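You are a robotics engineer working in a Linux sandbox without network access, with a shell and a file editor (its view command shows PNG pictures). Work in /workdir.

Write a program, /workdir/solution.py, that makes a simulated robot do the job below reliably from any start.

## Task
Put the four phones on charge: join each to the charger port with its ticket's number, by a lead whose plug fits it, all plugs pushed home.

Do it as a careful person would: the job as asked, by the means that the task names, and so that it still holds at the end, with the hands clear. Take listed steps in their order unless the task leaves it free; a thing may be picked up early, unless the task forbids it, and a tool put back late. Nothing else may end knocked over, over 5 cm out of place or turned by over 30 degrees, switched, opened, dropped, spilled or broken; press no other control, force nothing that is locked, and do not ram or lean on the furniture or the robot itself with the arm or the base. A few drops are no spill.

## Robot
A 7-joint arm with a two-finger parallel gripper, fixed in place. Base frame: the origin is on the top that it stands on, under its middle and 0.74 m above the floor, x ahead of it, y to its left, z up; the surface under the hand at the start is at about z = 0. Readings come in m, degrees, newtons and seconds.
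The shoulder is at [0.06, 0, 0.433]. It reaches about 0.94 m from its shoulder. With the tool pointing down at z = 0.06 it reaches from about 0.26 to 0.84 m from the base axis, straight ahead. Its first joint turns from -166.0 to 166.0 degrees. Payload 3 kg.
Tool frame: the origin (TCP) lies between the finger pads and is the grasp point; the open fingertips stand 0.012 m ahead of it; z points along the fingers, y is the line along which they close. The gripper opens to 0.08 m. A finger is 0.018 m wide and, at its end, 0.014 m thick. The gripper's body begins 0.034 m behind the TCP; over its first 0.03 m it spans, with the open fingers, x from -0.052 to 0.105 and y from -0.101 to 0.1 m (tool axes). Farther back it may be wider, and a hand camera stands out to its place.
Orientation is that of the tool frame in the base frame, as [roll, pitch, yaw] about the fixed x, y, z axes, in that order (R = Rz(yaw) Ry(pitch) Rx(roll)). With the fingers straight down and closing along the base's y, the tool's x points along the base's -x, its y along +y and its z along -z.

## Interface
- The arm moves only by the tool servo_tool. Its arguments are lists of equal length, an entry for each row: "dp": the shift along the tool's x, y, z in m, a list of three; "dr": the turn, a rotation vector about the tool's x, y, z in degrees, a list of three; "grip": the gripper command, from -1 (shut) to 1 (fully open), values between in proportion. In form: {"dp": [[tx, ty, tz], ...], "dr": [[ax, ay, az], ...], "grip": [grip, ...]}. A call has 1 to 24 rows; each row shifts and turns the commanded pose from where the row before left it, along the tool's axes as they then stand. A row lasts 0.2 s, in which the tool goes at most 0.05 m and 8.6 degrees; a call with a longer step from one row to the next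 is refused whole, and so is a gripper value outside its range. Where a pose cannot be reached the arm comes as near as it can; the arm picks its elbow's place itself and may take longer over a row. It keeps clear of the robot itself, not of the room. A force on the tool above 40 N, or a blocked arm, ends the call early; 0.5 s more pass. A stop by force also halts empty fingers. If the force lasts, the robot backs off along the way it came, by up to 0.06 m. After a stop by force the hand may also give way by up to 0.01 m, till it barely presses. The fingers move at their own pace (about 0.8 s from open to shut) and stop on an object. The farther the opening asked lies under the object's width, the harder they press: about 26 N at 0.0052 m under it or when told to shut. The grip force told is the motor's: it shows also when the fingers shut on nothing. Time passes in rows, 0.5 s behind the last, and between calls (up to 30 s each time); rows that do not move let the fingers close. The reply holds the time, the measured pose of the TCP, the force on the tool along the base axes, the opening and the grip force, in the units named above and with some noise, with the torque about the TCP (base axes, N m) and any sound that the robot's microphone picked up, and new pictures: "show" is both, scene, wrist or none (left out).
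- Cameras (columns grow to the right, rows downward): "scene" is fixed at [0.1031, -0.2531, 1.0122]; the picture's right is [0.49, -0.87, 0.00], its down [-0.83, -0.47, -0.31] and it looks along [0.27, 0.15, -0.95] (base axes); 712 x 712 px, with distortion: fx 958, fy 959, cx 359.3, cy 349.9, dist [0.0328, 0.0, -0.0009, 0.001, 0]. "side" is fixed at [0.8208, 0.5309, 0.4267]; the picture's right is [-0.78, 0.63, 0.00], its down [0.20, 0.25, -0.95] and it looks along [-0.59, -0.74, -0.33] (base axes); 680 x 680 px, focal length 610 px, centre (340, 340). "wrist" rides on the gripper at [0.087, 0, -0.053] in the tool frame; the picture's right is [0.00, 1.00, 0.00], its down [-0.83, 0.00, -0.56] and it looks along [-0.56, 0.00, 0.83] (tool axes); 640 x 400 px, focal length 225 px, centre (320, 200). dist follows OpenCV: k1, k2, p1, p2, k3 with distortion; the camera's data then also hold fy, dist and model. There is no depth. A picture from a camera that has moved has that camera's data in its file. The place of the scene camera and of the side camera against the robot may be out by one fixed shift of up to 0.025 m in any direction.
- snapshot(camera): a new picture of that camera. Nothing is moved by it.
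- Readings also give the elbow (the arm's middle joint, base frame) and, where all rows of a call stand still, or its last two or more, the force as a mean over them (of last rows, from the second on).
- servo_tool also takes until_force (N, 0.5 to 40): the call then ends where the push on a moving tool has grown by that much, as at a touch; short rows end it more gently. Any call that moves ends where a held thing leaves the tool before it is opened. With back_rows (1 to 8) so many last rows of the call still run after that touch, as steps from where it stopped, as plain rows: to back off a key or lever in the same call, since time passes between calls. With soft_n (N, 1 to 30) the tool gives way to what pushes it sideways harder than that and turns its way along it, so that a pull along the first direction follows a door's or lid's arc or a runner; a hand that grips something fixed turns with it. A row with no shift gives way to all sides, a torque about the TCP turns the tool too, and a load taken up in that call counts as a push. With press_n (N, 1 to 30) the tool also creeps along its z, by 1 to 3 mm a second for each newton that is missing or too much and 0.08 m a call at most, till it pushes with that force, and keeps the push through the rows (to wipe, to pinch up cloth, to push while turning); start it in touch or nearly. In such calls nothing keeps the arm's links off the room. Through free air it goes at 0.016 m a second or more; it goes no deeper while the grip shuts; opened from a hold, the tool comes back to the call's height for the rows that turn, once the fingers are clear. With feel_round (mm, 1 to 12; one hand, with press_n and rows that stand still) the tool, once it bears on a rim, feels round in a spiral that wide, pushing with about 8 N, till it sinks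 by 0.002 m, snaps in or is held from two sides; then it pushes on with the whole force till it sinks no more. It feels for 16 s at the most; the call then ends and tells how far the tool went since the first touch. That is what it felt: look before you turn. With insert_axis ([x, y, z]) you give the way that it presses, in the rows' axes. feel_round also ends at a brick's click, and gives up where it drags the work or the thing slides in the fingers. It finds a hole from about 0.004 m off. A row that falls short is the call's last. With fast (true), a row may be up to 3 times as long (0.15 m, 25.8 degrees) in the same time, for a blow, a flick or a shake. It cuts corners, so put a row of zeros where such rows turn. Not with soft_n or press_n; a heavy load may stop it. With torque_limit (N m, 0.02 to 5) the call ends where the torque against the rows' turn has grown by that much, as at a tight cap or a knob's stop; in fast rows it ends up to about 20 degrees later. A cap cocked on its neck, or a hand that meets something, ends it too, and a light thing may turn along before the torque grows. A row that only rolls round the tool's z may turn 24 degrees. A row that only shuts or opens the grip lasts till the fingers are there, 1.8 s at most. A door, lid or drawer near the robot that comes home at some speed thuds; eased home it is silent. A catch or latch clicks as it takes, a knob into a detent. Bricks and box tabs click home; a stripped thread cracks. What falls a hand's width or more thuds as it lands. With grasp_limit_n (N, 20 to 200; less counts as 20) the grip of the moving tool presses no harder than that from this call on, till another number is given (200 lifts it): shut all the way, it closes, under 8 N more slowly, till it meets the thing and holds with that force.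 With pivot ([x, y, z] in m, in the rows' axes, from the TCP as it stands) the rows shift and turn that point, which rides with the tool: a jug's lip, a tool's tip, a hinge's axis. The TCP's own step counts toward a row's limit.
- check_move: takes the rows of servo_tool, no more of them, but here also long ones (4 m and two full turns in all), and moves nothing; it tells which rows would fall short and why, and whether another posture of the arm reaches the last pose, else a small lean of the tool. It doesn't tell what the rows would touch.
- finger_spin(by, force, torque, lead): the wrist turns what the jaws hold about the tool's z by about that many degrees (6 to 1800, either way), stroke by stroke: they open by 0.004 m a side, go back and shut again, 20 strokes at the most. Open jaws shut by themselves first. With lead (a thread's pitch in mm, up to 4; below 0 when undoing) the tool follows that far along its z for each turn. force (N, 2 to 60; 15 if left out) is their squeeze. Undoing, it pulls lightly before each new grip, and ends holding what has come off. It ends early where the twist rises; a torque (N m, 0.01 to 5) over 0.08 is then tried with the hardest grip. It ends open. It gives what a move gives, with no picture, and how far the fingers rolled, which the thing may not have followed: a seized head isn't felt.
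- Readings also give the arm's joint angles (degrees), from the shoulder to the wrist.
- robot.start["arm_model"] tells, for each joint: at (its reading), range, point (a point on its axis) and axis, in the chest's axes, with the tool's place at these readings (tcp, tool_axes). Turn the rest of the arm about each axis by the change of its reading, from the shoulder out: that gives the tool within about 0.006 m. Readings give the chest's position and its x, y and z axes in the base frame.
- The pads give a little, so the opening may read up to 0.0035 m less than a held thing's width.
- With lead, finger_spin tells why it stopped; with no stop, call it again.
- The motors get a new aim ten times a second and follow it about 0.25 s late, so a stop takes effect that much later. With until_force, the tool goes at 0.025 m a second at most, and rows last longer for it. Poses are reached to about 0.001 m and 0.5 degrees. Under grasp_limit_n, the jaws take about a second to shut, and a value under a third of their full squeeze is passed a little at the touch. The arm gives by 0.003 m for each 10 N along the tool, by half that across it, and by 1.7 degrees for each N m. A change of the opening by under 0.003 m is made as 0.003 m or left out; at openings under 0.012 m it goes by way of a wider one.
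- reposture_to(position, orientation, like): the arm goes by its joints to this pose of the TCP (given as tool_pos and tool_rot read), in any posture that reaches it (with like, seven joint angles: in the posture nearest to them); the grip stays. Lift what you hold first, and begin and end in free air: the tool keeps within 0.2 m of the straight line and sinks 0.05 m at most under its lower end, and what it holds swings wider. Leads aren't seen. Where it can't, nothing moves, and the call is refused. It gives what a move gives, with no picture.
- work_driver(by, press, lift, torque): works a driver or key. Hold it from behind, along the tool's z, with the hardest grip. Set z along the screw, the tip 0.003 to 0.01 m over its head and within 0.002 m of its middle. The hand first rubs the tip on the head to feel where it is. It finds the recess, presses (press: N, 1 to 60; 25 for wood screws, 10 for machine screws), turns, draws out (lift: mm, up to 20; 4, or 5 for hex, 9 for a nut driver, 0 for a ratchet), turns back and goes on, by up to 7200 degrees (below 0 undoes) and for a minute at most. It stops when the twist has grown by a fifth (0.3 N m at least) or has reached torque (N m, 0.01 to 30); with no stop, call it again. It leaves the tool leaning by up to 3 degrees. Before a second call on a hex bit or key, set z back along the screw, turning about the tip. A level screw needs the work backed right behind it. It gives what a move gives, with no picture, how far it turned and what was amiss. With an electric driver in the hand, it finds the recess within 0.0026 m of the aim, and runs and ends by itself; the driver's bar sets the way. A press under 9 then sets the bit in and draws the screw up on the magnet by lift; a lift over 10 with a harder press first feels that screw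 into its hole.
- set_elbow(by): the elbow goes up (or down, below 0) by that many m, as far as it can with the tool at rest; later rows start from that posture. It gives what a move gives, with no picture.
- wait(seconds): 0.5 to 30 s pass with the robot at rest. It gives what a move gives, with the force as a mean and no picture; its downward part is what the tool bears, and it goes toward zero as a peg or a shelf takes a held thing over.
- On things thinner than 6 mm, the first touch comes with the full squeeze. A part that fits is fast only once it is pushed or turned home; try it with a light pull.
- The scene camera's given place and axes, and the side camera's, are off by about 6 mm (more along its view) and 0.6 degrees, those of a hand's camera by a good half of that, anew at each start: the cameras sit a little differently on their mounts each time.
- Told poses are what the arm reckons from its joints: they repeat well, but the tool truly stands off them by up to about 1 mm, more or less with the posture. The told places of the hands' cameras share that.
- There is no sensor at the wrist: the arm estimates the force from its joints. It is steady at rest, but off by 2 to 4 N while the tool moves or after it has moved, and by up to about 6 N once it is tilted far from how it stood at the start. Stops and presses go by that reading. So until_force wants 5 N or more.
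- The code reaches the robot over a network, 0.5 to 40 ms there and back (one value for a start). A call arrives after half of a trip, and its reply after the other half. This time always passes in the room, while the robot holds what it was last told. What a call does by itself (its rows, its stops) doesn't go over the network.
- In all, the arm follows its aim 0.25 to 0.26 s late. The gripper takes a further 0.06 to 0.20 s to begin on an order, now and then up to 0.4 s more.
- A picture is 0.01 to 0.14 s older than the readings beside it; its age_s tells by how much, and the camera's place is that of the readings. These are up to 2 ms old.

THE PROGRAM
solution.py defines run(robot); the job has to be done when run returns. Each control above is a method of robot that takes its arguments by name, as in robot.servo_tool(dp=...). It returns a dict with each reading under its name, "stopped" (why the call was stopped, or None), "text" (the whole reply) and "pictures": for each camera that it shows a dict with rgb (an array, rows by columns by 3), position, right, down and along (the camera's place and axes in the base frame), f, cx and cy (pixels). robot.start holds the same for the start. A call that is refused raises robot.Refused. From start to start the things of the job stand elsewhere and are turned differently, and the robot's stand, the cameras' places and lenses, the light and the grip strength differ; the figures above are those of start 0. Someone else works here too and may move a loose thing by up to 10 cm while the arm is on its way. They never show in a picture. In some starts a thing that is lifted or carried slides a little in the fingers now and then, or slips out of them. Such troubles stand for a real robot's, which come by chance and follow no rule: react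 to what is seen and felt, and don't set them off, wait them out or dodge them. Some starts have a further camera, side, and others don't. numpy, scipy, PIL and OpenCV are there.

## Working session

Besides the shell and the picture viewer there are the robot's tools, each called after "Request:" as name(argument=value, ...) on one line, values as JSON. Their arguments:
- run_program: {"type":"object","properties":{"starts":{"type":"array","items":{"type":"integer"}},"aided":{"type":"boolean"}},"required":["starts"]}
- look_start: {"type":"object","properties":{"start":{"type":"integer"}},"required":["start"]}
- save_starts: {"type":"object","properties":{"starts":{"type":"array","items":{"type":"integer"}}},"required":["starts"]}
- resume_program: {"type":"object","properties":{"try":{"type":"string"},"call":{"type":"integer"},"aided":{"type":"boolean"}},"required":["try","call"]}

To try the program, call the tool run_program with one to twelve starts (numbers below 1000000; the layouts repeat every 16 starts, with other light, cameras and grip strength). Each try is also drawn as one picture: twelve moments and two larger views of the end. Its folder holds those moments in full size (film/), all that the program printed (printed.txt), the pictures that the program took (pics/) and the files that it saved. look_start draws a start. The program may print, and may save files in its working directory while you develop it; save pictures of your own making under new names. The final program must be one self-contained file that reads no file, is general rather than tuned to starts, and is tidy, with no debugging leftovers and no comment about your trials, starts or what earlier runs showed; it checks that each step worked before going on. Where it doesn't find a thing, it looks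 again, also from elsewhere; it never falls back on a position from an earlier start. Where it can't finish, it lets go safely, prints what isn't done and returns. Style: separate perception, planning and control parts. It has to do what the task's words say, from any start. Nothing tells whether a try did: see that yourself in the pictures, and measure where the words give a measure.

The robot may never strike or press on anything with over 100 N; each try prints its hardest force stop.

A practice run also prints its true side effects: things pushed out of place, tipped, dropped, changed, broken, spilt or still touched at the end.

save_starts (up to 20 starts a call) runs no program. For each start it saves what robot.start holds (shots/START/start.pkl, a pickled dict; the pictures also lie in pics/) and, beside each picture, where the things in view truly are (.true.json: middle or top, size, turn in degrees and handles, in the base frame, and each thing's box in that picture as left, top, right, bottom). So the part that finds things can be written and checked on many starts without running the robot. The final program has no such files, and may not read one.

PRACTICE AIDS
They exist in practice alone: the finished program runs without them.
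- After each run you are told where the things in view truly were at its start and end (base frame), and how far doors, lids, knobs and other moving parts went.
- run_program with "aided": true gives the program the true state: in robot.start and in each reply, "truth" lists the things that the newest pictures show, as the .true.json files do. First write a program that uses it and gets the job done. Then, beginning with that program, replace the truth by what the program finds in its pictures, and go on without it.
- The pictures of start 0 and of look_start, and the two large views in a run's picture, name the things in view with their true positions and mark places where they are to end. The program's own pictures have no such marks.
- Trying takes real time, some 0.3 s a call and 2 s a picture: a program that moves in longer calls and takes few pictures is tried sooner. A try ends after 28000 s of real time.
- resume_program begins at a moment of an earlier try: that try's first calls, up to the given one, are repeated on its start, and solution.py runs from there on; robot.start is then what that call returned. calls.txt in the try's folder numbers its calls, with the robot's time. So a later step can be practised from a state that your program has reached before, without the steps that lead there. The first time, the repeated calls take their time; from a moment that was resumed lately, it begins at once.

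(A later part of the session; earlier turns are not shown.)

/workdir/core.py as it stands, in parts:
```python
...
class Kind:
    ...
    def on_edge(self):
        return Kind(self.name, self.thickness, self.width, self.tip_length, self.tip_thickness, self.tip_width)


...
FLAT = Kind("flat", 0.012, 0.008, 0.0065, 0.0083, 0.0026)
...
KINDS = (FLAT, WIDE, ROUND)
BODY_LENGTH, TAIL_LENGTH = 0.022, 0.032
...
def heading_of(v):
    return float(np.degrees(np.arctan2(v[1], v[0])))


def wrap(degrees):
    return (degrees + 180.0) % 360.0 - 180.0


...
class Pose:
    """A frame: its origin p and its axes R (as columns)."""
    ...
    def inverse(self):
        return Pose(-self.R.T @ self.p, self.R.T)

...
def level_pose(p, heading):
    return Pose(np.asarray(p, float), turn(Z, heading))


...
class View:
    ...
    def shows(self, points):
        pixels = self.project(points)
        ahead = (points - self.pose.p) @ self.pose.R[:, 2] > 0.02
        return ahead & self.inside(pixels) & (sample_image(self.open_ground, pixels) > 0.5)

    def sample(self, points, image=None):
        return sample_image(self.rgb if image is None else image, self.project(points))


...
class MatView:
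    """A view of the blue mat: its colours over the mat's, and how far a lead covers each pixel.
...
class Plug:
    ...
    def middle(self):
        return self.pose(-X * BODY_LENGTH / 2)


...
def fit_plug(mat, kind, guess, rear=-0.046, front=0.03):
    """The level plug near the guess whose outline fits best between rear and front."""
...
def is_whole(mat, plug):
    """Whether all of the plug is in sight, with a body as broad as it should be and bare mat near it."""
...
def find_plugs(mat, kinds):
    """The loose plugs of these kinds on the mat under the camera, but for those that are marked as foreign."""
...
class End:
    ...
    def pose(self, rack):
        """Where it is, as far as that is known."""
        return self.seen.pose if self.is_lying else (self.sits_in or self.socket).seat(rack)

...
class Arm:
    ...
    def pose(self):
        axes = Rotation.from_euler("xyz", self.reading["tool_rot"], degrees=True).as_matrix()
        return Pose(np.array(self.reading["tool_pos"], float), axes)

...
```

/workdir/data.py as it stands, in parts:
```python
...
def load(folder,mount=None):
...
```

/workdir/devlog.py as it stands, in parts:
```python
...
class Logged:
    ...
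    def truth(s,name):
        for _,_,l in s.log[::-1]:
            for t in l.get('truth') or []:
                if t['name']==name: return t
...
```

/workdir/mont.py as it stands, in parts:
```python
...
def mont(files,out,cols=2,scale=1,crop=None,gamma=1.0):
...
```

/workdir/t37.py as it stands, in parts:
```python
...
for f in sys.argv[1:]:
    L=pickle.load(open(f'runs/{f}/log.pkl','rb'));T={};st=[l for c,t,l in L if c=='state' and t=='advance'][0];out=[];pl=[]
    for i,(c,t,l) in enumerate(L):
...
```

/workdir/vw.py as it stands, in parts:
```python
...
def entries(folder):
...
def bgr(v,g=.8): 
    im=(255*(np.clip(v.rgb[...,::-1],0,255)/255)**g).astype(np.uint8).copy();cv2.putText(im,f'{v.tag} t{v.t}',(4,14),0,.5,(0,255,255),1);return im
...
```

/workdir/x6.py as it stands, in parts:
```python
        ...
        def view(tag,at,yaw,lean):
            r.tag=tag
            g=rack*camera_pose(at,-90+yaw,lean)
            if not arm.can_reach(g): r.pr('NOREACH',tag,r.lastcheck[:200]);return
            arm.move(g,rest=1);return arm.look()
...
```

```bash
cd /workdir && cat vw.py devlog.py dev.py; cat src/a_geometry.py | sed -n 1,136p; ls -t t*.py | head -5; cat t52.py
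```

```text
from t8 import *
def entries(folder):
    L=pickle.load(open(f'runs/{folder}/log.pkl','rb'));last=None;st=None;T={};out=[]
    for i,(c,t,l) in enumerate(L):
        if 'tool_pos' in l: last=l
        if c=='state' and 'hue' in l: st=l
        for x in l.get('truth') or []: T[x['name']]=x
        if c=='snapshot' and 'wrist' in l['pictures']:
            v=View(l['pictures']['wrist'],tool_of(last),last['gripper_width'],st['mount'] if st else None)
            v.st=st;v.tag=t;v.t=last['time'];v.truth=dict(T);out.append(v)
    return out
def bgr(v,g=.8): 
    im=(255*(np.clip(v.rgb[...,::-1],0,255)/255)**g).astype(np.uint8).copy();cv2.putText(im,f'{v.tag} t{v.t}',(4,14),0,.5,(0,255,255),1);return im
if __name__=='__main__':
    t0,t1=map(float,sys.argv[2:4]);E=[v for v in entries(sys.argv[1]) if t0<=v.t<=t1]
    print([(v.tag,v.t) for v in E]);n=int(sys.argv[4]) if len(sys.argv)>4 else 4
    mont([bgr(v) for v in E[:n]],'dbg/a.png',cols=2)
import pickle as _pickle
class Logged:
    def __init__(s,robot):
        s.r=robot;s.start=robot.start;s.Refused=robot.Refused;s.log=[('start','',robot.start)];s.tag='';s.txt=[];s.npic=0;s.n=0
    def pr(s,*a): s.txt.append(' '.join(map(str,a)))
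    def __getattr__(s,name):
        f=getattr(s.r,name)
        def call(**k):
            l=f(**k);s.n+=1
            if name=='check_move':
                s.lastcheck=l['text'];return l
            s.log.append((name,s.tag,l))
            if 'tool_pos' in l and name!='snapshot':
                s.pr(s.n,s.tag,'t',l['time'],l['tool_pos'],l['tool_rot'],'F',l['wrist_force'],'w',l['gripper_width'],l.get('heard') or '',(l['stopped'] or '')[:70])
            else: s.pr(s.n,s.tag,name)
            return l
        return call
    def truth(s,name):
        for _,_,l in s.log[::-1]:
            for t in l.get('truth') or []:
                if t['name']==name: return t
    def save(s):
        _pickle.dump(s.log,open('log.pkl','wb'));open('log.txt','w').write('\n'.join(s.txt)+'\n')
_run=run
def _fmt(a):
    if isinstance(a,End): return f'End({a.kind.name},{np.round(a.colour.astype(float)).astype(int).tolist()})'
    if isinstance(a,Socket): return a.name.replace('the phone with ticket','phone')
    if isinstance(a,Plug): return f'Plug({a.kind.name},{np.round(a.middle,4).tolist()},{heading_of(a.pose.R[:,0]):.0f},q{a.quality:.2f})'
    if isinstance(a,Pose): return f'P{np.round(a.p*1000,1).tolist()}'
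    if isinstance(a,Grip): return f'Grip(lean {np.degrees(np.arcsin(a.hand.R[2,0])):.0f},h{heading_of(np.cross(Z,a.hand.R[:,1])):.0f},'+(f'along {a.along}' if a.held is None else f'at {a.held.inverse().p[0]*1000:.0f}'+'M'*(not a.width))+f',cost {a.cost:.1f})'
    if isinstance(a,(list,tuple)): return '['+','.join(_fmt(x) for x in a[:8])+']'
    if isinstance(a,(float,np.floating)): return f'{a:.4f}'
    if isinstance(a,MatView): return 'mat'
    return str(a)[:60]
def _dump(j):
    S=[e.socket for e in j.ends];ix=lambda s:None if s is None else S.index(s)
    return dict(covered=j.ground.covered.copy(),sockets=[(s.name,s.kind.name,s.place.copy(),s.roll,ix(s.helper),[ix(n) for n in s.in_the_way]) for s in S],
        ends=[(e.colour,e.seen and (e.seen.pose.p,e.seen.pose.R),j.ends.index(e.other),ix(e.sits_in),e.turns) for e in j.ends],more=[dict(lies_on_top=e.lies_on_top,parkings=e.parkings,doubted=e.doubted,may_be_tilted=e.may_be_tilted,wipes=e.wipes,wiped_at=list(e.wiped_at),misses=list(e.misses)) for e in j.ends])
def _load(j,st):
    _c={}
    K={k.name:k for k in KINDS};d=st['job'];j.rack=Pose(*st['rack']);j.hue=st['hue'];j.arm.mount=st['mount'];j.ground=Ground(j.rack);j.ground.covered=d['covered']
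    S=[Socket(n,K[k],p,r) for n,k,p,r,_,_ in d['sockets']]
    for s,x in zip(S,d['sockets']): s.helper=None if x[4] is None else S[x[4]];s.in_the_way=tuple(S[i] for i in x[5] if i!=x[4])
    j.ends=[End(_c.setdefault(tuple(c),c),s.kind,p and Plug(s.kind,Pose(*p)),None,s,None if i is None else S[i],False,t) for s,(c,p,_,i,t) in zip(S,d['ends'])]
    for e,x in zip(j.ends,d['ends']): e.other=j.ends[x[2]]
    for e,x in zip(j.ends,d.get('more',())): e.__dict__.update(x)
    j.ground.ends=j.ends
    j.phones=[s for s in S if s.kind is not WIDE]
def run(robot):
    if 'RESUME' in globals():
        def do(self):
            _load(self,_pickle.loads(RESUME));self.arm.gap=self.arm.opening
            (globals().get('experiment') or Job.work)(self)
        Job.do=do
    r=Logged(robot);state=[]
    def wrapm(name):
        f=getattr(Job,name)
        def g(self,*a):
            if name=='xx': pass
            old=r.tag;r.tag=name
            if name in('advance','tow','lay_down','park','flatten'): r.pr('>>',name,_fmt(a),'call',r.n,'t',self.arm.reading['time'])
            if name in ('plan_search','plug_in'): r.log.append(('state',name.replace('plan_search','measure_held'),dict(kind=a[0].kind.name,held=(a[1].p,a[1].R),hue=self.hue,mount=self.arm.mount,rack=(self.rack.p,self.rack.R),seat=a[2].place.copy() if len(a)>2 else None)))
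            if name=='advance': r.log.append(('state',name,dict(hue=self.hue,mount=self.arm.mount,rack=(self.rack.p,self.rack.R),call=r.n,job=_dump(self),end=self.ends.index(a[0]))))
            if name=='advance' and 0: r.pr('## threats',[(_fmt(e),[(_fmt(o),round(v,2)) for o,v in e.threats(self.ends,self.rack).items() if v]) for e in self.ends if e.sits_in is not e.socket])
            out=f(self,*a);r.tag=old
            if name not in('advance','tow','lay_down','carry','park','survey') or (name=='carry' and out is None): r.pr('<<',name,_fmt(a) if name in('roll_for','take') else '','=',_fmt(out) if name!='plan_search' or out is None else 'roll %.1f'%out.roll+' of %.0f..%.0f'%(min(out.rolls),max(out.rolls)))
            return out
        setattr(Job,name,g)
    for n in 'find_rack read_rack find_leads roll_for find touch_mat take lay_down tow carry plan_search plug_in draw_out advance review untwist park flatten survey'.split(): wrapm(n)
    try: _run(r)
    finally:
        for _,_,l in r.log:
            for c,p in list((l.get('pictures') or {}).items()):
                if c!='wrist': del l['pictures'][c]
        r.save()
"""Put four phones on charge: join each to the charger port with its ticket's number.

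Parts: geometry and the sizes of things, perception, planning, control, and the job itself.
Lengths are in metres and angles in degrees unless a name says otherwise.
"""
import itertools
from dataclasses import dataclass, field
from functools import cached_property

import cv2
import numpy as np
from scipy import ndimage
from scipy.optimize import least_squares, linear_sum_assignment
from scipy.spatial.transform import Rotation
from scipy.special import expit

# ======================================================================================
# Geometry and the sizes of things
# ======================================================================================

X, Y, Z = np.eye(3)

# Rack frame: x along the rack, y out of the sockets, z up; origin on the mat, under the
# middle of the charger's face.
PORT_X = (0.051, 0.017, -0.017, -0.051)
PORT_Z = 0.0385
LABEL_Y, LABEL_Z, LABEL_HALF = -0.0224, 0.064, (0.0139, 0.01615)
CRADLES = ((0.197, -0.1027), (0.118, -0.0835), (-0.118, -0.0835), (-0.197, -0.1027))
TICKET_Z, TICKET_HALF = 0.042, (0.01755, 0.0166)
SOCKET_Z = 0.035
RACK_BOXES = (((-0.245, -0.16, 0.0), (0.245, 0.008, 0.028)), ((-0.24, -0.15, 0.0), (0.24, 0.0, 0.043)),
              ((-0.07, -0.085, 0.0), (0.07, 0.0, 0.065)))


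@dataclass(frozen=True)
class Kind:
    """A kind of plug. Its frame: origin on the shoulder where the tip leaves the body, x to the tip."""
    name: str
    width: float
    thickness: float
    tip_length: float
    tip_width: float
    tip_thickness: float

    def on_edge(self):
        return Kind(self.name, self.thickness, self.width, self.tip_length, self.tip_thickness, self.tip_width)


WIDE = Kind("wide", 0.016, 0.008, 0.009, 0.012, 0.0045)
FLAT = Kind("flat", 0.012, 0.008, 0.0065, 0.0083, 0.0026)
ROUND = Kind("round", 0.009, 0.009, 0.014, 0.003, 0.003)
KINDS = (FLAT, WIDE, ROUND)
BODY_LENGTH, TAIL_LENGTH = 0.022, 0.032
CORD_WIDTH, CORD_LENGTH, CORD_STEP = 0.0036, 0.38, 0.005

# The hand, in the tool frame.
FULL_OPENING = 0.08
CAMERA_AT = np.array([0.087, 0.0, -0.053])
FINGER = np.array([(side * x, y, z) for side in (-1, 1) for x, y, z in (
    (0.009, 0.0, 0.012), (0.009, 0.013, 0.012), (0.009, 0.0, -0.009), (0.0105, 0.025, -0.034),
    (0.0105, 0.002, -0.034))])
PAD_CORNERS = np.array([(0.0057, side * 0.0502, 0.0098) for side in (-1, 1)])
PALM_EDGE = np.array([0.018, 0.0, -0.034])
# The camera's heading, from the arm's own, with the last joint in the middle of its range; and how far it turns.
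WRIST_MIDDLE, WRIST_RANGE = 225.0, 150.0


def unit(v):
    return np.asarray(v, float) / np.linalg.norm(v)


def turn(axis, degrees):
    return Rotation.from_rotvec(unit(axis) * np.radians(degrees)).as_matrix()


def heading_of(v):
    return float(np.degrees(np.arctan2(v[1], v[0])))


def wrap(degrees):
    return (degrees + 180.0) % 360.0 - 180.0


@dataclass
class Pose:
    """A frame: its origin p and its axes R (as columns)."""
    p: np.ndarray
    R: np.ndarray

    def __call__(self, points):
        return np.asarray(points, float) @ self.R.T + self.p

    def __mul__(self, other):
        return Pose(self(other.p), self.R @ other.R)

    def inverse(self):
        return Pose(-self.R.T @ self.p, self.R.T)

    def shifted(self, by):
        return Pose(self.p + by, self.R)

    def nudged(self, change):
        """Shifted by change[:3] and turned by change[3:] (radians), along its own axes."""
        return self * Pose(np.asarray(change[:3], float), Rotation.from_rotvec(change[3:]).as_matrix())


def level_pose(p, heading):
    return Pose(np.asarray(p, float), turn(Z, heading))


def hand_axes(heading, lean=0.0, roll=0.0):
    """Tool axes for fingers down and the camera toward heading, leaning back and rolled."""
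    return turn(Z, heading) @ turn(X, roll) @ np.diag([1.0, -1.0, -1.0]) @ turn(Y, lean)


def wrist_turn(pose):
    """How far the hand is turned from the middle of the wrist's range."""
    return wrap(heading_of(np.cross(Z, pose.R[:, 1])) - heading_of(pose.p) - WRIST_MIDDLE)


def by_the_front(start, goal):
    """The goal, behind a waypoint if the short way round would pass the end of the wrist's range."""
    swing = wrist_turn(goal) - wrist_turn(start)
    if abs(swing) < 130:
        return [goal]
    middle = (start.p + goal.p) / 2
    middle[2] = max(start.p[2], goal.p[2])
    return [Pose(middle, hand_axes(heading_of(middle) + WRIST_MIDDLE + wrist_turn(start) + swing / 2, 15.0)), goal]


def camera_pose(at, heading, lean):
    """The tool pose that puts the hand camera at a point."""
    axes = hand_axes(heading, lean)
    return Pose(np.asarray(at, float) - axes @ CAMERA_AT, axes)


t52.py
t51.py
t50.py
t49.py
t48.py
from t4 import *
print(FINGER_POINTS.shape,FINGER_POINTS[-12:].round(4))
rack=level_pose((.44,.135,0),0)
S=[Socket('p',WIDE,np.array([x,0,PORT_Z])) for x in PORT_X]
for lean in(8,20,32):
  held=body_grip(lean).shifted(-X*.004).inverse()
  print(lean,[r for r in range(-30,31,2) if has_room(S[1].seat(rack).nudged([0,0,0,np.radians(r),0,0])*held.inverse(),.0149,rack,[S[0],S[2]],.001)],[r for r in range(-30,31,2) if has_room(S[1].seat(rack).nudged([0,0,0,np.radians(r),0,0])*held.inverse(),.0149,rack,[],.001)])
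```

```bash
cd /workdir && export OMP_NUM_THREADS=1; cat > t53.py <<'E'
from vw import *
import glob,os
rows=[]
for f in sorted(glob.glob('runs/02[678]_*')):
    f=os.path.basename(f)
    L=pickle.load(open(f'runs/{f}/log.pkl','rb'))
    E=[v for v in entries(f) if v.tag=='review']
    if not E: continue
    st=[l for c,t,l in L if c=='state' and 'job' in l][-1]
    rack=Pose(*st['rack']);d=st['job'];K={k.name:k for k in KINDS}
    # last seats
    seats={}
    cols=[e[0] for e in d['ends']]
    for s,e in zip(d['sockets'],d['ends']):
        seat=rack*level_pose(s[2],-90.);kind=K[s[1]];x=s[2][0]
        best=None
        for v in E[-4:]:
            cx=rack.inverse()(v.pose.p)[0]
            if -0.045<x-cx<0.06 and (best is None): best=v
        if best is None: continue
        mat=MatView(best,rack,st['hue'],e[0],cols)
        p=fit_plug(mat,kind,seat,-TAIL_LENGTH-.002,-.012)
        a=seat.inverse()(p.pose(-X*BODY_LENGTH))+X*BODY_LENGTH
        yaw=wrap(heading_of(p.pose.R[:,0])-heading_of(seat.R[:,0]))
        t=min((t for t in best.truth.values() if 'plug' in t['name']),key=lambda t:np.linalg.norm(np.subtract(t['centre'],seat(-X*.012))))
        ty=wrap(t['yaw']+90-heading_of(seat.R[:,0]))
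        rows.append((f,s[0],kind.name,p.quality,a[0]*1e3,a[1]*1e3,yaw,ty,t['tilt']))
pickle.dump(rows,open('dbg/rev.pkl','wb'))
A=np.array([r[3:] for r in rows])
for k in('wide','flat','round'):
    m=np.array([r[2]==k for r in rows]);print(k,m.sum(),'mean',A[m].mean(0).round(2),'sd',A[m].std(0).round(2))
for r in rows:
    if abs(r[7])>1.6 or abs(r[8]-90)>2 or abs(r[5])>1.3 or r[4]<-1.0 or r[3]<.7: print(r[:3],np.round(r[3:],2))
E
python3 t53.py
```

```text
wide 143 mean [ 0.97  0.28 -0.07 -0.06  0.08 90.51] sd [0.08 0.59 0.52 0.64 0.3  0.8 ]
flat 71 mean [ 0.97  0.72 -0.17 -0.17  0.16 90.41] sd [0.01 0.6  0.66 0.88 0.86 0.91]
round 72 mean [ 0.94  1.32  0.19 -0.01 -1.43 90.08] sd [ 0.02  0.82  0.44  0.82 12.17  0.28]
('026_start101', 'the phone with ticket 3', 'flat') [ 0.97  0.66 -0.98  1.96  0.87 87.  ]
('026_start105', 'port 1', 'wide') [ 0.85  1.07  0.06 -0.69 -0.19 93.  ]
('026_start105', 'the phone with ticket 1', 'round') [ 0.99 -4.3   0.54 -0.63 -0.19 91.  ]
('026_start106', 'port 3', 'wide') [ 0.95 -1.01  0.51 -0.23  0.02 90.  ]
('026_start109', 'port 3', 'wide') [ 0.93 -1.02 -0.68  0.62  0.11 92.  ]
('026_start110', 'port 3', 'wide') [ 0.94 -0.52 -1.43 -0.1   0.23 90.  ]
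('026_start110', 'port 4', 'wide') [ 0.98  0.41 -1.76  0.04  0.23 91.  ]
('026_start110', 'port 2', 'wide') [ 0.99  0.39 -1.51 -0.14  0.23 90.  ]
('026_start128', 'port 2', 'wide') [ 0.06  0.29 -0.33  0.55  0.21 90.  ]
('026_start99', 'port 1', 'wide') [ 0.97  0.26  0.04 -1.1   0.99 94.  ]
('026_start99', 'the phone with ticket 2', 'flat') [ 0.97  0.25 -0.93 -0.87 -2.01 89.  ]
('027_start101', 'the phone with ticket 3', 'flat') [ 0.97  0.37 -1.24  1.96  1.94 92.  ]
('027_start105', 'port 3', 'wide') [ 0.98 -1.27 -0.47  2.56  2.77 92.  ]
('027_start109', 'port 1', 'wide') [ 0.96  1.4  -1.64 -0.39  0.01 90.  ]
('027_start109', 'the phone with ticket 2', 'flat') [ 0.97  1.25 -1.8  -0.56  0.01 91.  ]
('027_start116', 'the phone with ticket 2', 'flat') [ 0.98  1.33 -1.43  0.19  0.03 90.  ]
('027_start99', 'the phone with ticket 4', 'round') [   0.92    0.97    0.72    0.52 -103.97   90.  ]
('028_start130', 'port 3', 'wide') [ 0.96 -1.06  0.36  0.14  0.1  92.  ]
('028_start131', 'the phone with ticket 3', 'flat') [ 0.96 -0.75 -2.27  3.53  5.05 91.  ]
('028_start131', 'port 1', 'wide') [ 0.98  0.72 -0.33  0.52  0.05 87.  ]
('028_start133', 'the phone with ticket 3', 'flat') [ 0.97 -0.4  -1.97  3.39  3.96 93.  ]
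('028_start138', 'the phone with ticket 3', 'flat') [ 0.97  0.43  0.15 -0.09  0.14 93.  ]
('028_start140', 'port 3', 'wide') [ 0.95 -1.3   0.37 -0.01 -0.01 90.  ]
```

```bash
cd /workdir && export OMP_NUM_THREADS=1; python3 - <<'E'
from vw import *
E=[v for v in entries('028_start143') if 350<v.t<400 or 572<v.t<590]
print([(v.tag,v.t) for v in E])
mont([bgr(E[0]),bgr([v for v in E if v.t>577][0])],'dbg/a.png',cols=2)
E
```

```text
[('find', 357.9), ('find', 362.4), ('find', 367.2), ('find', 371.5), ('find', 375.3), ('find', 380.3), ('find', 386.4), ('find', 390.2), ('find', 395.5), ('advance', 399.2), ('advance', 575.0), ('advance', 576.8), ('find', 578.8), ('tow', 583.1)]
```

View /workdir/dbg/a.png

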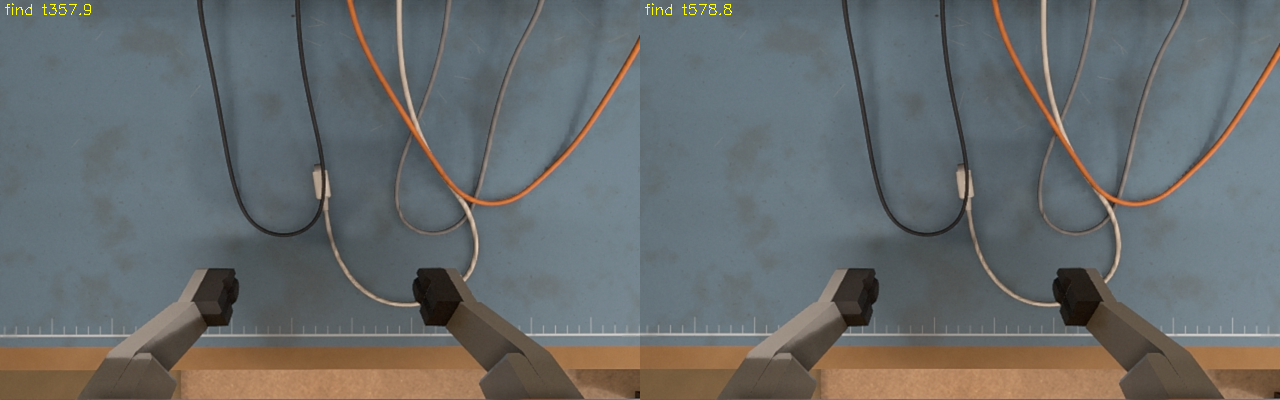

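```bash
cd /workdir && export OMP_NUM_THREADS=1; cat > t54.py <<'E'
from vw import *
import core
f='028_start143'
L=pickle.load(open(f'runs/{f}/log.pkl','rb'))
st=[l for c,t,l in L if c=='state' and 'job' in l][-1]
rack=Pose(*st['rack']);d=st['job'];cols=[e[0] for e in d['ends']];col=cols[st['end']]
E=[v for v in entries(f) if 350<v.t<580]
for v in E:
    if v.tag!='find': print(v.tag,v.t,rack.inverse()(v.pose.p).round(3));continue
    if v.t>402 and v.t<570: continue
    mat=MatView(v,rack,st['hue'],col,cols)
    g=level_pose((0.473,0.257,.004),-83)*level_pose(X*.012,0)
    if not v.shows([g.p])[0]: continue
    p=fit_plug(mat,FLAT,g)
    half, along = p.kind.width / 2, np.linspace(-0.019, -0.003, 5)
    body, beside = (mat.view.sample(p.pose([[(x, y, 0) for x in along] for y in asides]), mat.cover) for asides in ((0.0014 - half, 0.0, half - 0.0014), np.outer((-1, 1), (0.012, 0.017, 0.022)).flat))
    print(v.t,round(p.quality,2),is_whole(mat,p),body.mean(1).round(2),p.colour,[(q.kind.name,q.kind.width,q.middle.round(3),round(q.quality,2),q.colour.round(1)) for q in find_plugs(mat,[FLAT,FLAT.on_edge()])])
print(np.round(cols,1))
E
python3 t54.py; grep -n "t 39[0-9]\|t 40[01]" runs/028_start143/log.txt | cut -c1-200
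```

```text
357.9 0.85 True [0.87 0.94 0.86] [11.52 -5.78] [('flat', 0.012, array([0.47, 0.26, 0.  ]), np.float64(0.86), array([11.7, -5.7], dtype=float32)), ('flat', 0.008, array([0.36, 0.28, 0.  ]), np.float64(0.59), array([10.7, -4.4], dtype=float32))]
362.4 0.83 True [0.86 0.92 0.8 ] [12.68 -5.77] [('flat', 0.012, array([0.47, 0.26, 0.  ]), np.float64(0.82), array([12.7, -5.8], dtype=float32)), ('flat', 0.008, array([0.41, 0.12, 0.  ]), np.float64(0.77), array([14.7, -5.8], dtype=float32)), ('flat', 0.008, array([0.41, 0.17, 0.  ]), np.float64(0.67), array([13. , -4.9], dtype=float32))]
367.2 0.86 True [0.89 0.93 0.88] [11.94 -5.89] [('flat', 0.012, array([0.47, 0.26, 0.  ]), np.float64(0.88), array([12. , -5.7], dtype=float32))]
371.5 0.77 True [0.79 0.88 0.75] [13.15 -5.93] [('flat', 0.012, array([0.47, 0.26, 0.  ]), np.float64(0.77), array([13.1, -5.8], dtype=float32)), ('flat', 0.008, array([0.41, 0.17, 0.  ]), np.float64(0.64), array([13.4, -5.5], dtype=float32))]
375.3 0.85 True [0.87 0.93 0.9 ] [10.46 -6.33] [('flat', 0.012, array([0.47, 0.26, 0.  ]), np.float64(0.87), array([10.9, -6.2], dtype=float32))]
380.3 0.75 True [0.9  0.94 0.95] [ 6.38 -7.05] [('flat', 0.012, array([0.42, 0.19, 0.  ]), np.float64(0.63), array([10.1, -4. ], dtype=float32)), ('flat', 0.008, array([0.36, 0.33, 0.  ]), np.float64(0.58), array([12.6, -5.4], dtype=float32))]
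386.4 0.81 True [0.94 0.98 0.91] [12.48 -6.05] [('flat', 0.012, array([0.47, 0.26, 0.  ]), np.float64(0.82), array([12.5, -6. ], dtype=float32))]
390.2 0.86 True [0.88 0.92 0.85] [11.16 -5.89] [('flat', 0.012, array([0.47, 0.26, 0.  ]), np.float64(0.87), array([11.1, -5.9], dtype=float32))]
395.5 0.73 True [0.9  0.98 0.96] [ 8.97 -5.98] [('flat', 0.008, array([0.43, 0.17, 0.  ]), np.float64(0.61), array([14.3, -5. ], dtype=float32))]
advance 399.2 [-0.01  0.06  0.19]
advance 401.0 [-0.03  0.12  0.19]
advance 441.8 [-0.01  0.06  0.19]
advance 443.6 [-0.03  0.12  0.19]
advance 485.8 [-0.02  0.06  0.19]
advance 487.6 [-0.03  0.12  0.19]
advance 531.0 [-0.01  0.06  0.19]
advance 532.8 [-0.03  0.12  0.19]
advance 575.0 [-0.01  0.06  0.19]
advance 576.8 [-0.03  0.12  0.19]
578.8 0.86 True [0.91 0.94 0.87] [11.55 -6.01] [('flat', 0.012, array([0.47, 0.26, 0.  ]), np.float64(0.87), array([12.2, -5.9], dtype=float32))]
[[ 14.   -6. ]
 [ 14.   -6. ]
 [ 11.2  -4. ]
 [ 11.2  -4. ]
 [  7.3  -4.8]
 [  7.3  -4.8]
 [ 10.5 -11.4]
 [ 10.5 -11.4]]
266:305 find t 390.2 [0.4743, 0.3073, 0.0983] [179.6, -34.1, -89.5] F [2.0, 1.5, 0.3] w 0.0801  
268:308 find t 395.5 [0.2894, 0.219, 0.1473] [180.0, -34.0, -89.7] F [2.8, 2.9, 0.8] w 0.0801  
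271:311 advance t 399.2 [0.4223, 0.1864, 0.0973] [-180.0, -34.0, -90.0] F [0.3, 2.9, 3.2] w 0.0801  
273:314 advance t 401.0 [0.4091, 0.2453, 0.0983] [-180.0, -34.0, -90.0] F [2.9, 4.2, 0.9] w 0.0801  
275:>> advance [End(flat,[14, -6])] call 315 t 401.0
```

```bash
cd /workdir && export OMP_NUM_THREADS=1; cp -r src src_v28; cat ed.py; cat rs.py; cat x11.py; cat resume_state.py | cut -c1-100; cat build.py
```

```text
def sub(f,a,b,n=1):
    f=f if '/' in f or f.endswith('.py') else 'src/'+{'a':'a_geometry','b':'b_camera','c':'c_rack','d':'d_plugs','e':'e_plan','g':'g_arm','h':'h_job'}[f]+'.py'
    s=open(f).read();assert a in s,(f,a);assert n==0 or s.count(a)==1,('many',a);open(f,'w').write(s.replace(a,b))
def cut(f,a,b,new):
    f='src/'+{'a':'a_geometry','b':'b_camera','c':'c_rack','d':'d_plugs','e':'e_plan','g':'g_arm','h':'h_job'}[f]+'.py'
    s=open(f).read();i=s.index(a);j=s.index(b,i) if b else len(s);open(f,'w').write(s[:i]+new+s[j:])
import sys,pickle,os
L=pickle.load(open(f'runs/{sys.argv[1]}/log.pkl','rb'))
st=[l for c,t,l in L if c=='state' and l.get('call')==int(sys.argv[2])][0]
open('resume_state.py','w').write('RESUME='+repr(pickle.dumps(st))+'\n')
os.system('python3 build.py devlog.py dev.py resume_state.py '+' '.join(sys.argv[3:]))
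# practice only: let go of the plug on purpose to try the recovery
_N=[0];_MODE=[None];_deliver=Job.deliver;_push_home=Job.push_home;_plug_in=Job.plug_in;_carry=Job.carry
def _drop(job,rise):
    a=job.arm;a.set_fingers(a.opening+0.012)
    if rise: a.shift(Z*0.03)
    else: a.send([np.zeros(6)]*2)
    a.set_fingers(0.0);job.robot.pr('>> DROP_'+_MODE[0]);_MODE[0]=None
def deliver(self,end,held,socket):
    seed=int(abs(self.robot.start['tool_pos'][0]*1e4+self.robot.start['tool_pos'][1]*1e4));_N[0]+=1
    _MODE[0]=('front','in','carry')[(seed+_N[0]//3)%3] if (_N[0]+seed//3)%3==0 and _N[0]<11 else None
    return _deliver(self,end,held,socket)
def push_home(self,inward,depth):
    if _MODE[0]=='in': _drop(self,True);return False
    return _push_home(self,inward,depth)
def plug_in(self,end,held,socket):
    if _MODE[0]=='front':
        self.arm.move(socket.seat(self.rack).nudged([-0.003-end.kind.tip_length,0.002,0,0,0,0])*held.inverse(),step=0.008);_drop(self,False)
    return _plug_in(self,end,held,socket)
def carry(self,held,socket):
    out=_carry(self,held,socket)
    if _MODE[0]=='carry': _drop(self,False)
    return out
Job.deliver,Job.push_home,Job.plug_in,Job.carry=deliver,push_home,plug_in,carry
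RESUME=b'\x80\x04\x95\x02\x00\x01\x00\x00\x00\x00\x00}\x94(\x8c\x03hue\x94G?\xd9\x07\xb0 \x00\x00\x0
import sys,glob
src=''.join(open(f).read() for f in sorted(glob.glob('/workdir/src/*.py')))
src=src.rstrip('\n')+'\n'
open('/workdir/core.py','w').write(src)
for f in sys.argv[1:]: src+='\n\n'+open(f).read()
open('/workdir/solution.py','w').write(src)
```

```bash
cd /workdir && cat src/b_camera.py src/c_rack.py
```

```text
# ======================================================================================
# Perception: pictures
# ======================================================================================

class View:
    """A picture and its camera; mount is the correction to the camera's told pose."""

    def __init__(self, picture, tool=None, opening=None, mount=None):
        self.rgb = np.asarray(picture["rgb"], np.float32)[..., :3]
        u, _, vt = np.linalg.svd(np.array([picture["right"], picture["down"], picture["along"]], float).T)
        self.told = Pose(np.array(picture["position"], float), u @ vt)
        self.pose = self.told if mount is None else self.told.nudged(mount)
        self.focal = np.array([picture["f"], picture.get("fy", picture["f"])], float)
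        self.centre = np.array([picture["cx"], picture["cy"]], float)
        self.k1 = float(picture.get("dist", [0.0])[0])
        self.tool, self.opening = tool, opening

    def project(self, points, pose=None):
        pose = pose or self.pose
        q = (np.asarray(points, float) - pose.p) @ pose.R
        q = q[..., :2] / np.maximum(q[..., 2:], 1e-3)
        return q * (1 + self.k1 * (q * q).sum(-1, keepdims=True)) * self.focal + self.centre

    def rays(self, pixels):
        q = (np.asarray(pixels, float) - self.centre) / self.focal
        q = q / (1 + self.k1 * (q * q).sum(-1, keepdims=True))
        return np.concatenate([q, np.ones_like(q[..., :1])], -1) @ self.pose.R.T

    def on_level(self, pixels, z):
        """Where the rays of these pixels meet the height z."""
        ray = self.rays(pixels)
        return self.pose.p + ray * (z - self.pose.p[2]) / np.minimum(ray[..., 2:], -1e-3)

    def inside(self, pixels, margin=2.0):
        size = np.array(self.rgb.shape[1::-1]) - 1
        return np.all((pixels >= margin) & (pixels <= size - margin), -1)

    @cached_property
    def open_ground(self):
        """1 where the picture shows the room, 0 where it shows the hand."""
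        mask = np.ones(self.rgb.shape[:2], np.float32)
        if self.tool is not None:
            for side in (-1, 1):
                corners = (FINGER + Y * self.opening / 2) * (1, side, 1)
                outline = cv2.convexHull(np.round(self.project(self.tool(corners))).astype(np.int32))
                cv2.fillConvexPoly(mask, outline, 0.0)
            mask[int(self.project(self.tool(PALM_EDGE))[1]):] = 0.0
            mask = cv2.erode(mask, np.ones((7, 7), np.uint8))
        return mask

    def shows(self, points):
        pixels = self.project(points)
        ahead = (points - self.pose.p) @ self.pose.R[:, 2] > 0.02
        return ahead & self.inside(pixels) & (sample_image(self.open_ground, pixels) > 0.5)

    def sample(self, points, image=None):
        return sample_image(self.rgb if image is None else image, self.project(points))


def sample_image(image, pixels):
    """The image's values at an array of (column, row) places."""
    flat = np.asarray(pixels, np.float32).reshape(-1, pixels.shape[-2] if pixels.ndim > 1 else 1, 2)
    values = cv2.remap(image, flat[..., 0], flat[..., 1], cv2.INTER_LINEAR, borderMode=cv2.BORDER_REPLICATE)
    return values.reshape(pixels.shape[:-1] + image.shape[2:])


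def plane_grid(centre, right, down, half, step):
    """Points of a picture laid on a plane."""
    u, v = (np.arange(-round(h / step), round(h / step) + 1) * step for h in half)
    return centre + u[None, :, None] * right + v[:, None, None] * down



# ======================================================================================
# Perception: the rack, its tickets and sockets, and the hand camera's mount
# ======================================================================================

LABELS = np.array([(x, LABEL_Y, LABEL_Z) for x in PORT_X])
TICKETS = np.array([(x, y, TICKET_Z) for x, y in CRADLES])


def bright_squares(view):
    """Pixel centres of bright patches on a dark ground that have about a number label's size."""
    value = cv2.GaussianBlur(view.rgb.max(2), (0, 0), 0.6)
    found = []
    for level in np.geomspace(45, 225, 12):
        outlines, _ = cv2.findContours((value > level).astype(np.uint8), cv2.RETR_LIST, cv2.CHAIN_APPROX_NONE)
        for outline in outlines:
            if not 24 <= len(outline) <= 700:
                continue
            hull = view.on_level(cv2.convexHull(outline)[:, 0], 0.055)[:, :2].astype(np.float32) * 1000
            (x, y), sides, _ = cv2.minAreaRect(hull)
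            if min(sides) < 21 or max(sides) > 42 or cv2.contourArea(hull) < 0.8 * sides[0] * sides[1]:
                continue
            centre = np.array([x / 1000, y / 1000, 0.055])
            if all(np.linalg.norm(centre - other) > 0.012 for other in found):
                found.append(centre)
    return view.project(np.array(found).reshape(-1, 3))


def spot_rack(view):
    """The rack's rough pose from its row of port labels and the tickets beside it, or None."""
    pixels = bright_squares(view)
    high, low = view.on_level(pixels, LABEL_Z)[:, :2], view.on_level(pixels, TICKET_Z)[:, :2]
    model = np.vstack([LABELS, TICKETS])[:, :2]
    best, best_score = None, 5.5
    for a, b in itertools.permutations(range(len(pixels)), 2):
        for i, j in itertools.combinations(range(4), 2):
            if abs(np.linalg.norm(high[a] - high[b]) - (PORT_X[i] - PORT_X[j])) > 0.005:
                continue
            seen, known = high[[a, b]], model[[i, j]]
            for _ in range(2):
                pose = fit_level_pose(known, seen)
                expected = pose(np.c_[model, np.zeros(8)])[:, :2]
                options = np.array([high] * 4 + [low] * 4)
                gaps = np.linalg.norm(options - expected[:, None], axis=2)
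                hit = gaps.min(1) < np.repeat([0.007, 0.014], 4)
                if hit.sum() < 2:
                    break
                seen, known = options[np.arange(8), gaps.argmin(1)][hit], model[hit]
            score = hit.sum() - 10 * gaps.min(1)[hit].sum()
            if score > best_score and hit[:4].sum() >= 3:
                best, best_score = fit_level_pose(known, seen), score
    return best


def fit_level_pose(known, seen):
    a, b = known - known.mean(0), seen - seen.mean(0)
    heading = np.degrees(np.arctan2((a[:, 0] * b[:, 1] - a[:, 1] * b[:, 0]).sum(), (a * b).sum()))
    axes = turn(Z, heading)
    return Pose(np.append(seen.mean(0) - axes[:2, :2] @ known.mean(0), 0.0), axes)


def locate_square(view, rack, centre, half):
    """The pixel at the middle of a label that lies near centre (rack frame), or None."""
    step, reach = 0.00025, 0.007
    for _ in range(2):
        grid = rack(plane_grid(centre, X, Y, np.add(half, reach + 0.002), step))
        patch = np.sqrt(view.sample(grid).max(2))
        shift, sharpness = [], []
        for axis in (0, 1):
            middle, band = patch.shape[axis] // 2, int(0.6 * half[1 - axis] / step)
            profile = np.take(patch, range(middle - band, middle + band + 1), axis).mean(axis)
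            slope = ndimage.gaussian_filter1d(profile, 2.0, order=1)
            tries = len(slope) // 2 + np.arange(-int(reach / step), int(reach / step) + 1)
            span = int(round(half[axis] / step))
            best = tries[np.argmax(np.minimum(slope[tries - span], -slope[tries + span]))]
            edges = []
            for sign in (-1, 1):
                near = best + sign * span + np.arange(-4, 5)
                weight = np.maximum(-sign * slope[near] - 0.5 * np.max(-sign * slope[near]), 1e-9)
                edges.append(near @ weight / weight.sum())
                sharpness.append(np.max(-sign * slope[near]))
            shift.append((np.mean(edges) - len(slope) // 2) * step)
        centre, reach = centre + np.append(shift, 0.0), 0.0015
    corners = rack(centre + np.array([(i, j, 0) for i in (-1, 1) for j in (-1, 1)]) * np.append(half, 0))
    if min(sharpness) < max(0.15, 0.4 * max(sharpness)) or not view.shows(corners).all():
        return None
    return view.project(rack(centre))


def locate_pads(views):
    """The pixels of the outer tip corners of the dark finger pads, from views with the hand fully open."""
    view = views[0]
    shade = cv2.GaussianBlur(np.mean([np.log(each.rgb.sum(2) + 30) for each in views], 0), (0, 0), 0.5)
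    shifts = plane_grid(np.zeros(2), *np.eye(2), (24, 24), 0.2)
    corners = []
    for corner in PAD_CORNERS:
        outward, steps = Y * np.sign(corner[1]), []
        for run, across, reach in ((-outward, Z, np.linspace(0.001, 0.006, 8)), (-Z, outward, np.linspace(0.003, 0.014, 12))):
            *edge, beyond = view.project(view.tool(corner + np.vstack([reach[:, None] * run, across * 0.005])), view.told)
            normal = unit((edge[-1] - edge[0])[::-1] * (1, -1))
            normal *= np.sign(normal @ (beyond - edge[0]))
            steps.append(np.mean([sample_image(shade, shifts + pixel + normal) - sample_image(shade, shifts + pixel - normal)
                                  for pixel in edge], 0).clip(0))
        corners.append(view.project(view.tool(corner), view.told) + shifts.reshape(-1, 2)[np.argmax(steps[0] * steps[1])])
    return np.array(corners)


def fit_rack(views, rack):
    """The rack's pose and the camera's mount that explain the labels, tickets and finger pads in all views.

    Also gives how many labels and tickets were used and how well they fit (pixels).
    """
    squares = np.vstack([LABELS, TICKETS])
    halves = [LABEL_HALF] * 4 + [TICKET_HALF] * 4
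    spread = np.concatenate([[0.02, 0.02, 3.0], [0.003] * 3, [0.008] * 3, [0.001] * 8, [0.0003] * 3 * len(views)])
    start, values, pads = rack, np.zeros(len(spread)), locate_pads(views)

    def unpack(values):
        v = values * spread
        places = squares + np.pad(v[9:17].reshape(4, 2), ((4, 0), (0, 1)))
        cameras = [view.told.nudged(v[3:9]).shifted(wobble) for view, wobble in zip(views, v[17:].reshape(-1, 3))]
        return start * level_pose([v[0], v[1], 0.0], v[2]), v[3:9], places, cameras

    def misfit(values):
        rack, mount, places, cameras = unpack(values)
        pixels = [view.project(rack(places), camera) for view, camera in zip(views, cameras)]
        fingers = views[0].project(views[0].tool(PAD_CORNERS), views[0].told.nudged(mount)) - pads
        return np.concatenate([(pixels[i][k] - pixel) / 0.2 for i, k, pixel in seen]
                              + [values, fingers.mean(0) / (0.1, 0.3), (fingers[1] - fingers[0]) / (0.6, 0.3)])

    for _ in range(2):
        seen = [(i, k, locate_square(view, rack, squares[k], halves[k])) for i, view in enumerate(views) for k in range(8)]
        seen = [entry for entry in seen if entry[2] is not None]
        values = least_squares(misfit, values, loss="soft_l1", f_scale=2.0).x
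        rack, mount, places, _ = unpack(values)
        for view in views:
            view.pose = view.told.nudged(mount)
    errors = misfit(values)[:2 * len(seen)] * 0.2
    return rack, mount, len(seen), float(np.median(np.abs(errors))) if seen else np.inf


def read_square(views, rack, centre, half):
    """The digit on a label, cut to its own box, and the label's hue; None if no view shows it."""
    readings = []
    for view in views:
        pixel = locate_square(view, rack, centre, half)
        if pixel is None:
            continue
        patch = view.sample(plane_grid(view.on_level(pixel, centre[2]), *rack.R.T[:2], np.subtract(half, 0.002), 0.0005))
        paper = np.percentile(patch.reshape(-1, 3), 75, axis=0)
        ink = np.clip(1 - patch.sum(2) / paper.sum(), 0, 1)
        rows, columns = np.nonzero(ink > 0.6 * ink.max())
        digit = cv2.resize(ink[rows.min():rows.max() + 1, columns.min():columns.max() + 1], (16, 24))
        readings.append(np.concatenate([unit((digit - digit.mean()).ravel()), unit(paper)]))
    return np.median(readings, 0) if readings else None


def match_tickets(views, rack):
    """For each cradle, the port whose label shows the ticket's number; None if that isn't certain."""
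    labels = [read_square(views, rack, centre, LABEL_HALF) for centre in LABELS]
    tickets = [read_square(views, rack, centre, TICKET_HALF) for centre in TICKETS]
    if any(label is None for label in labels):
        return None
    unlike = np.array([[1.0 if ticket is None else np.sum((ticket - label) ** 2) for label in labels]
                       for ticket in tickets])
    cradles, ports = linear_sum_assignment(np.minimum(unlike, 0.6))
    return list(ports) if np.sum(unlike[cradles, ports] < 0.6) >= 3 else None


def read_socket(view, rack, x):
    """The kind of a phone's socket near x and its true x (rack frame), or None if it isn't made out."""
    step = 0.0001
    grid = rack(plane_grid(np.array([x, 0.0, SOCKET_Z + 0.0004]), X, Z, (0.013, 0.0018), step))
    if not view.shows(grid).all():
        return None
    patch = np.log(view.sample(grid) + 10)
    across = grid.shape[1] // 2
    found = []
    for kind, half in ((FLAT, 54), (ROUND, 29)):
        for middle in range(across - 35, across + 36):
            away = np.abs(np.arange(grid.shape[1]) - middle)
            face = patch[:, (away > half + 8) & (away < half + 24)]
            colour = face.mean((0, 1))
            contrast = (np.linalg.norm(patch[:, away < half] - colour, axis=2).mean()
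                        - np.linalg.norm(face - colour, axis=2).mean())
            window = patch[:, away < half + 16]
            lopsided = np.linalg.norm(window - window[:, ::-1], axis=2).mean()
            found.append((contrast - lopsided, kind, x + (middle - across) * step))
    score, kind, x = max(found, key=lambda entry: entry[0])
    return (kind, x) if score > 0.1 else None
```

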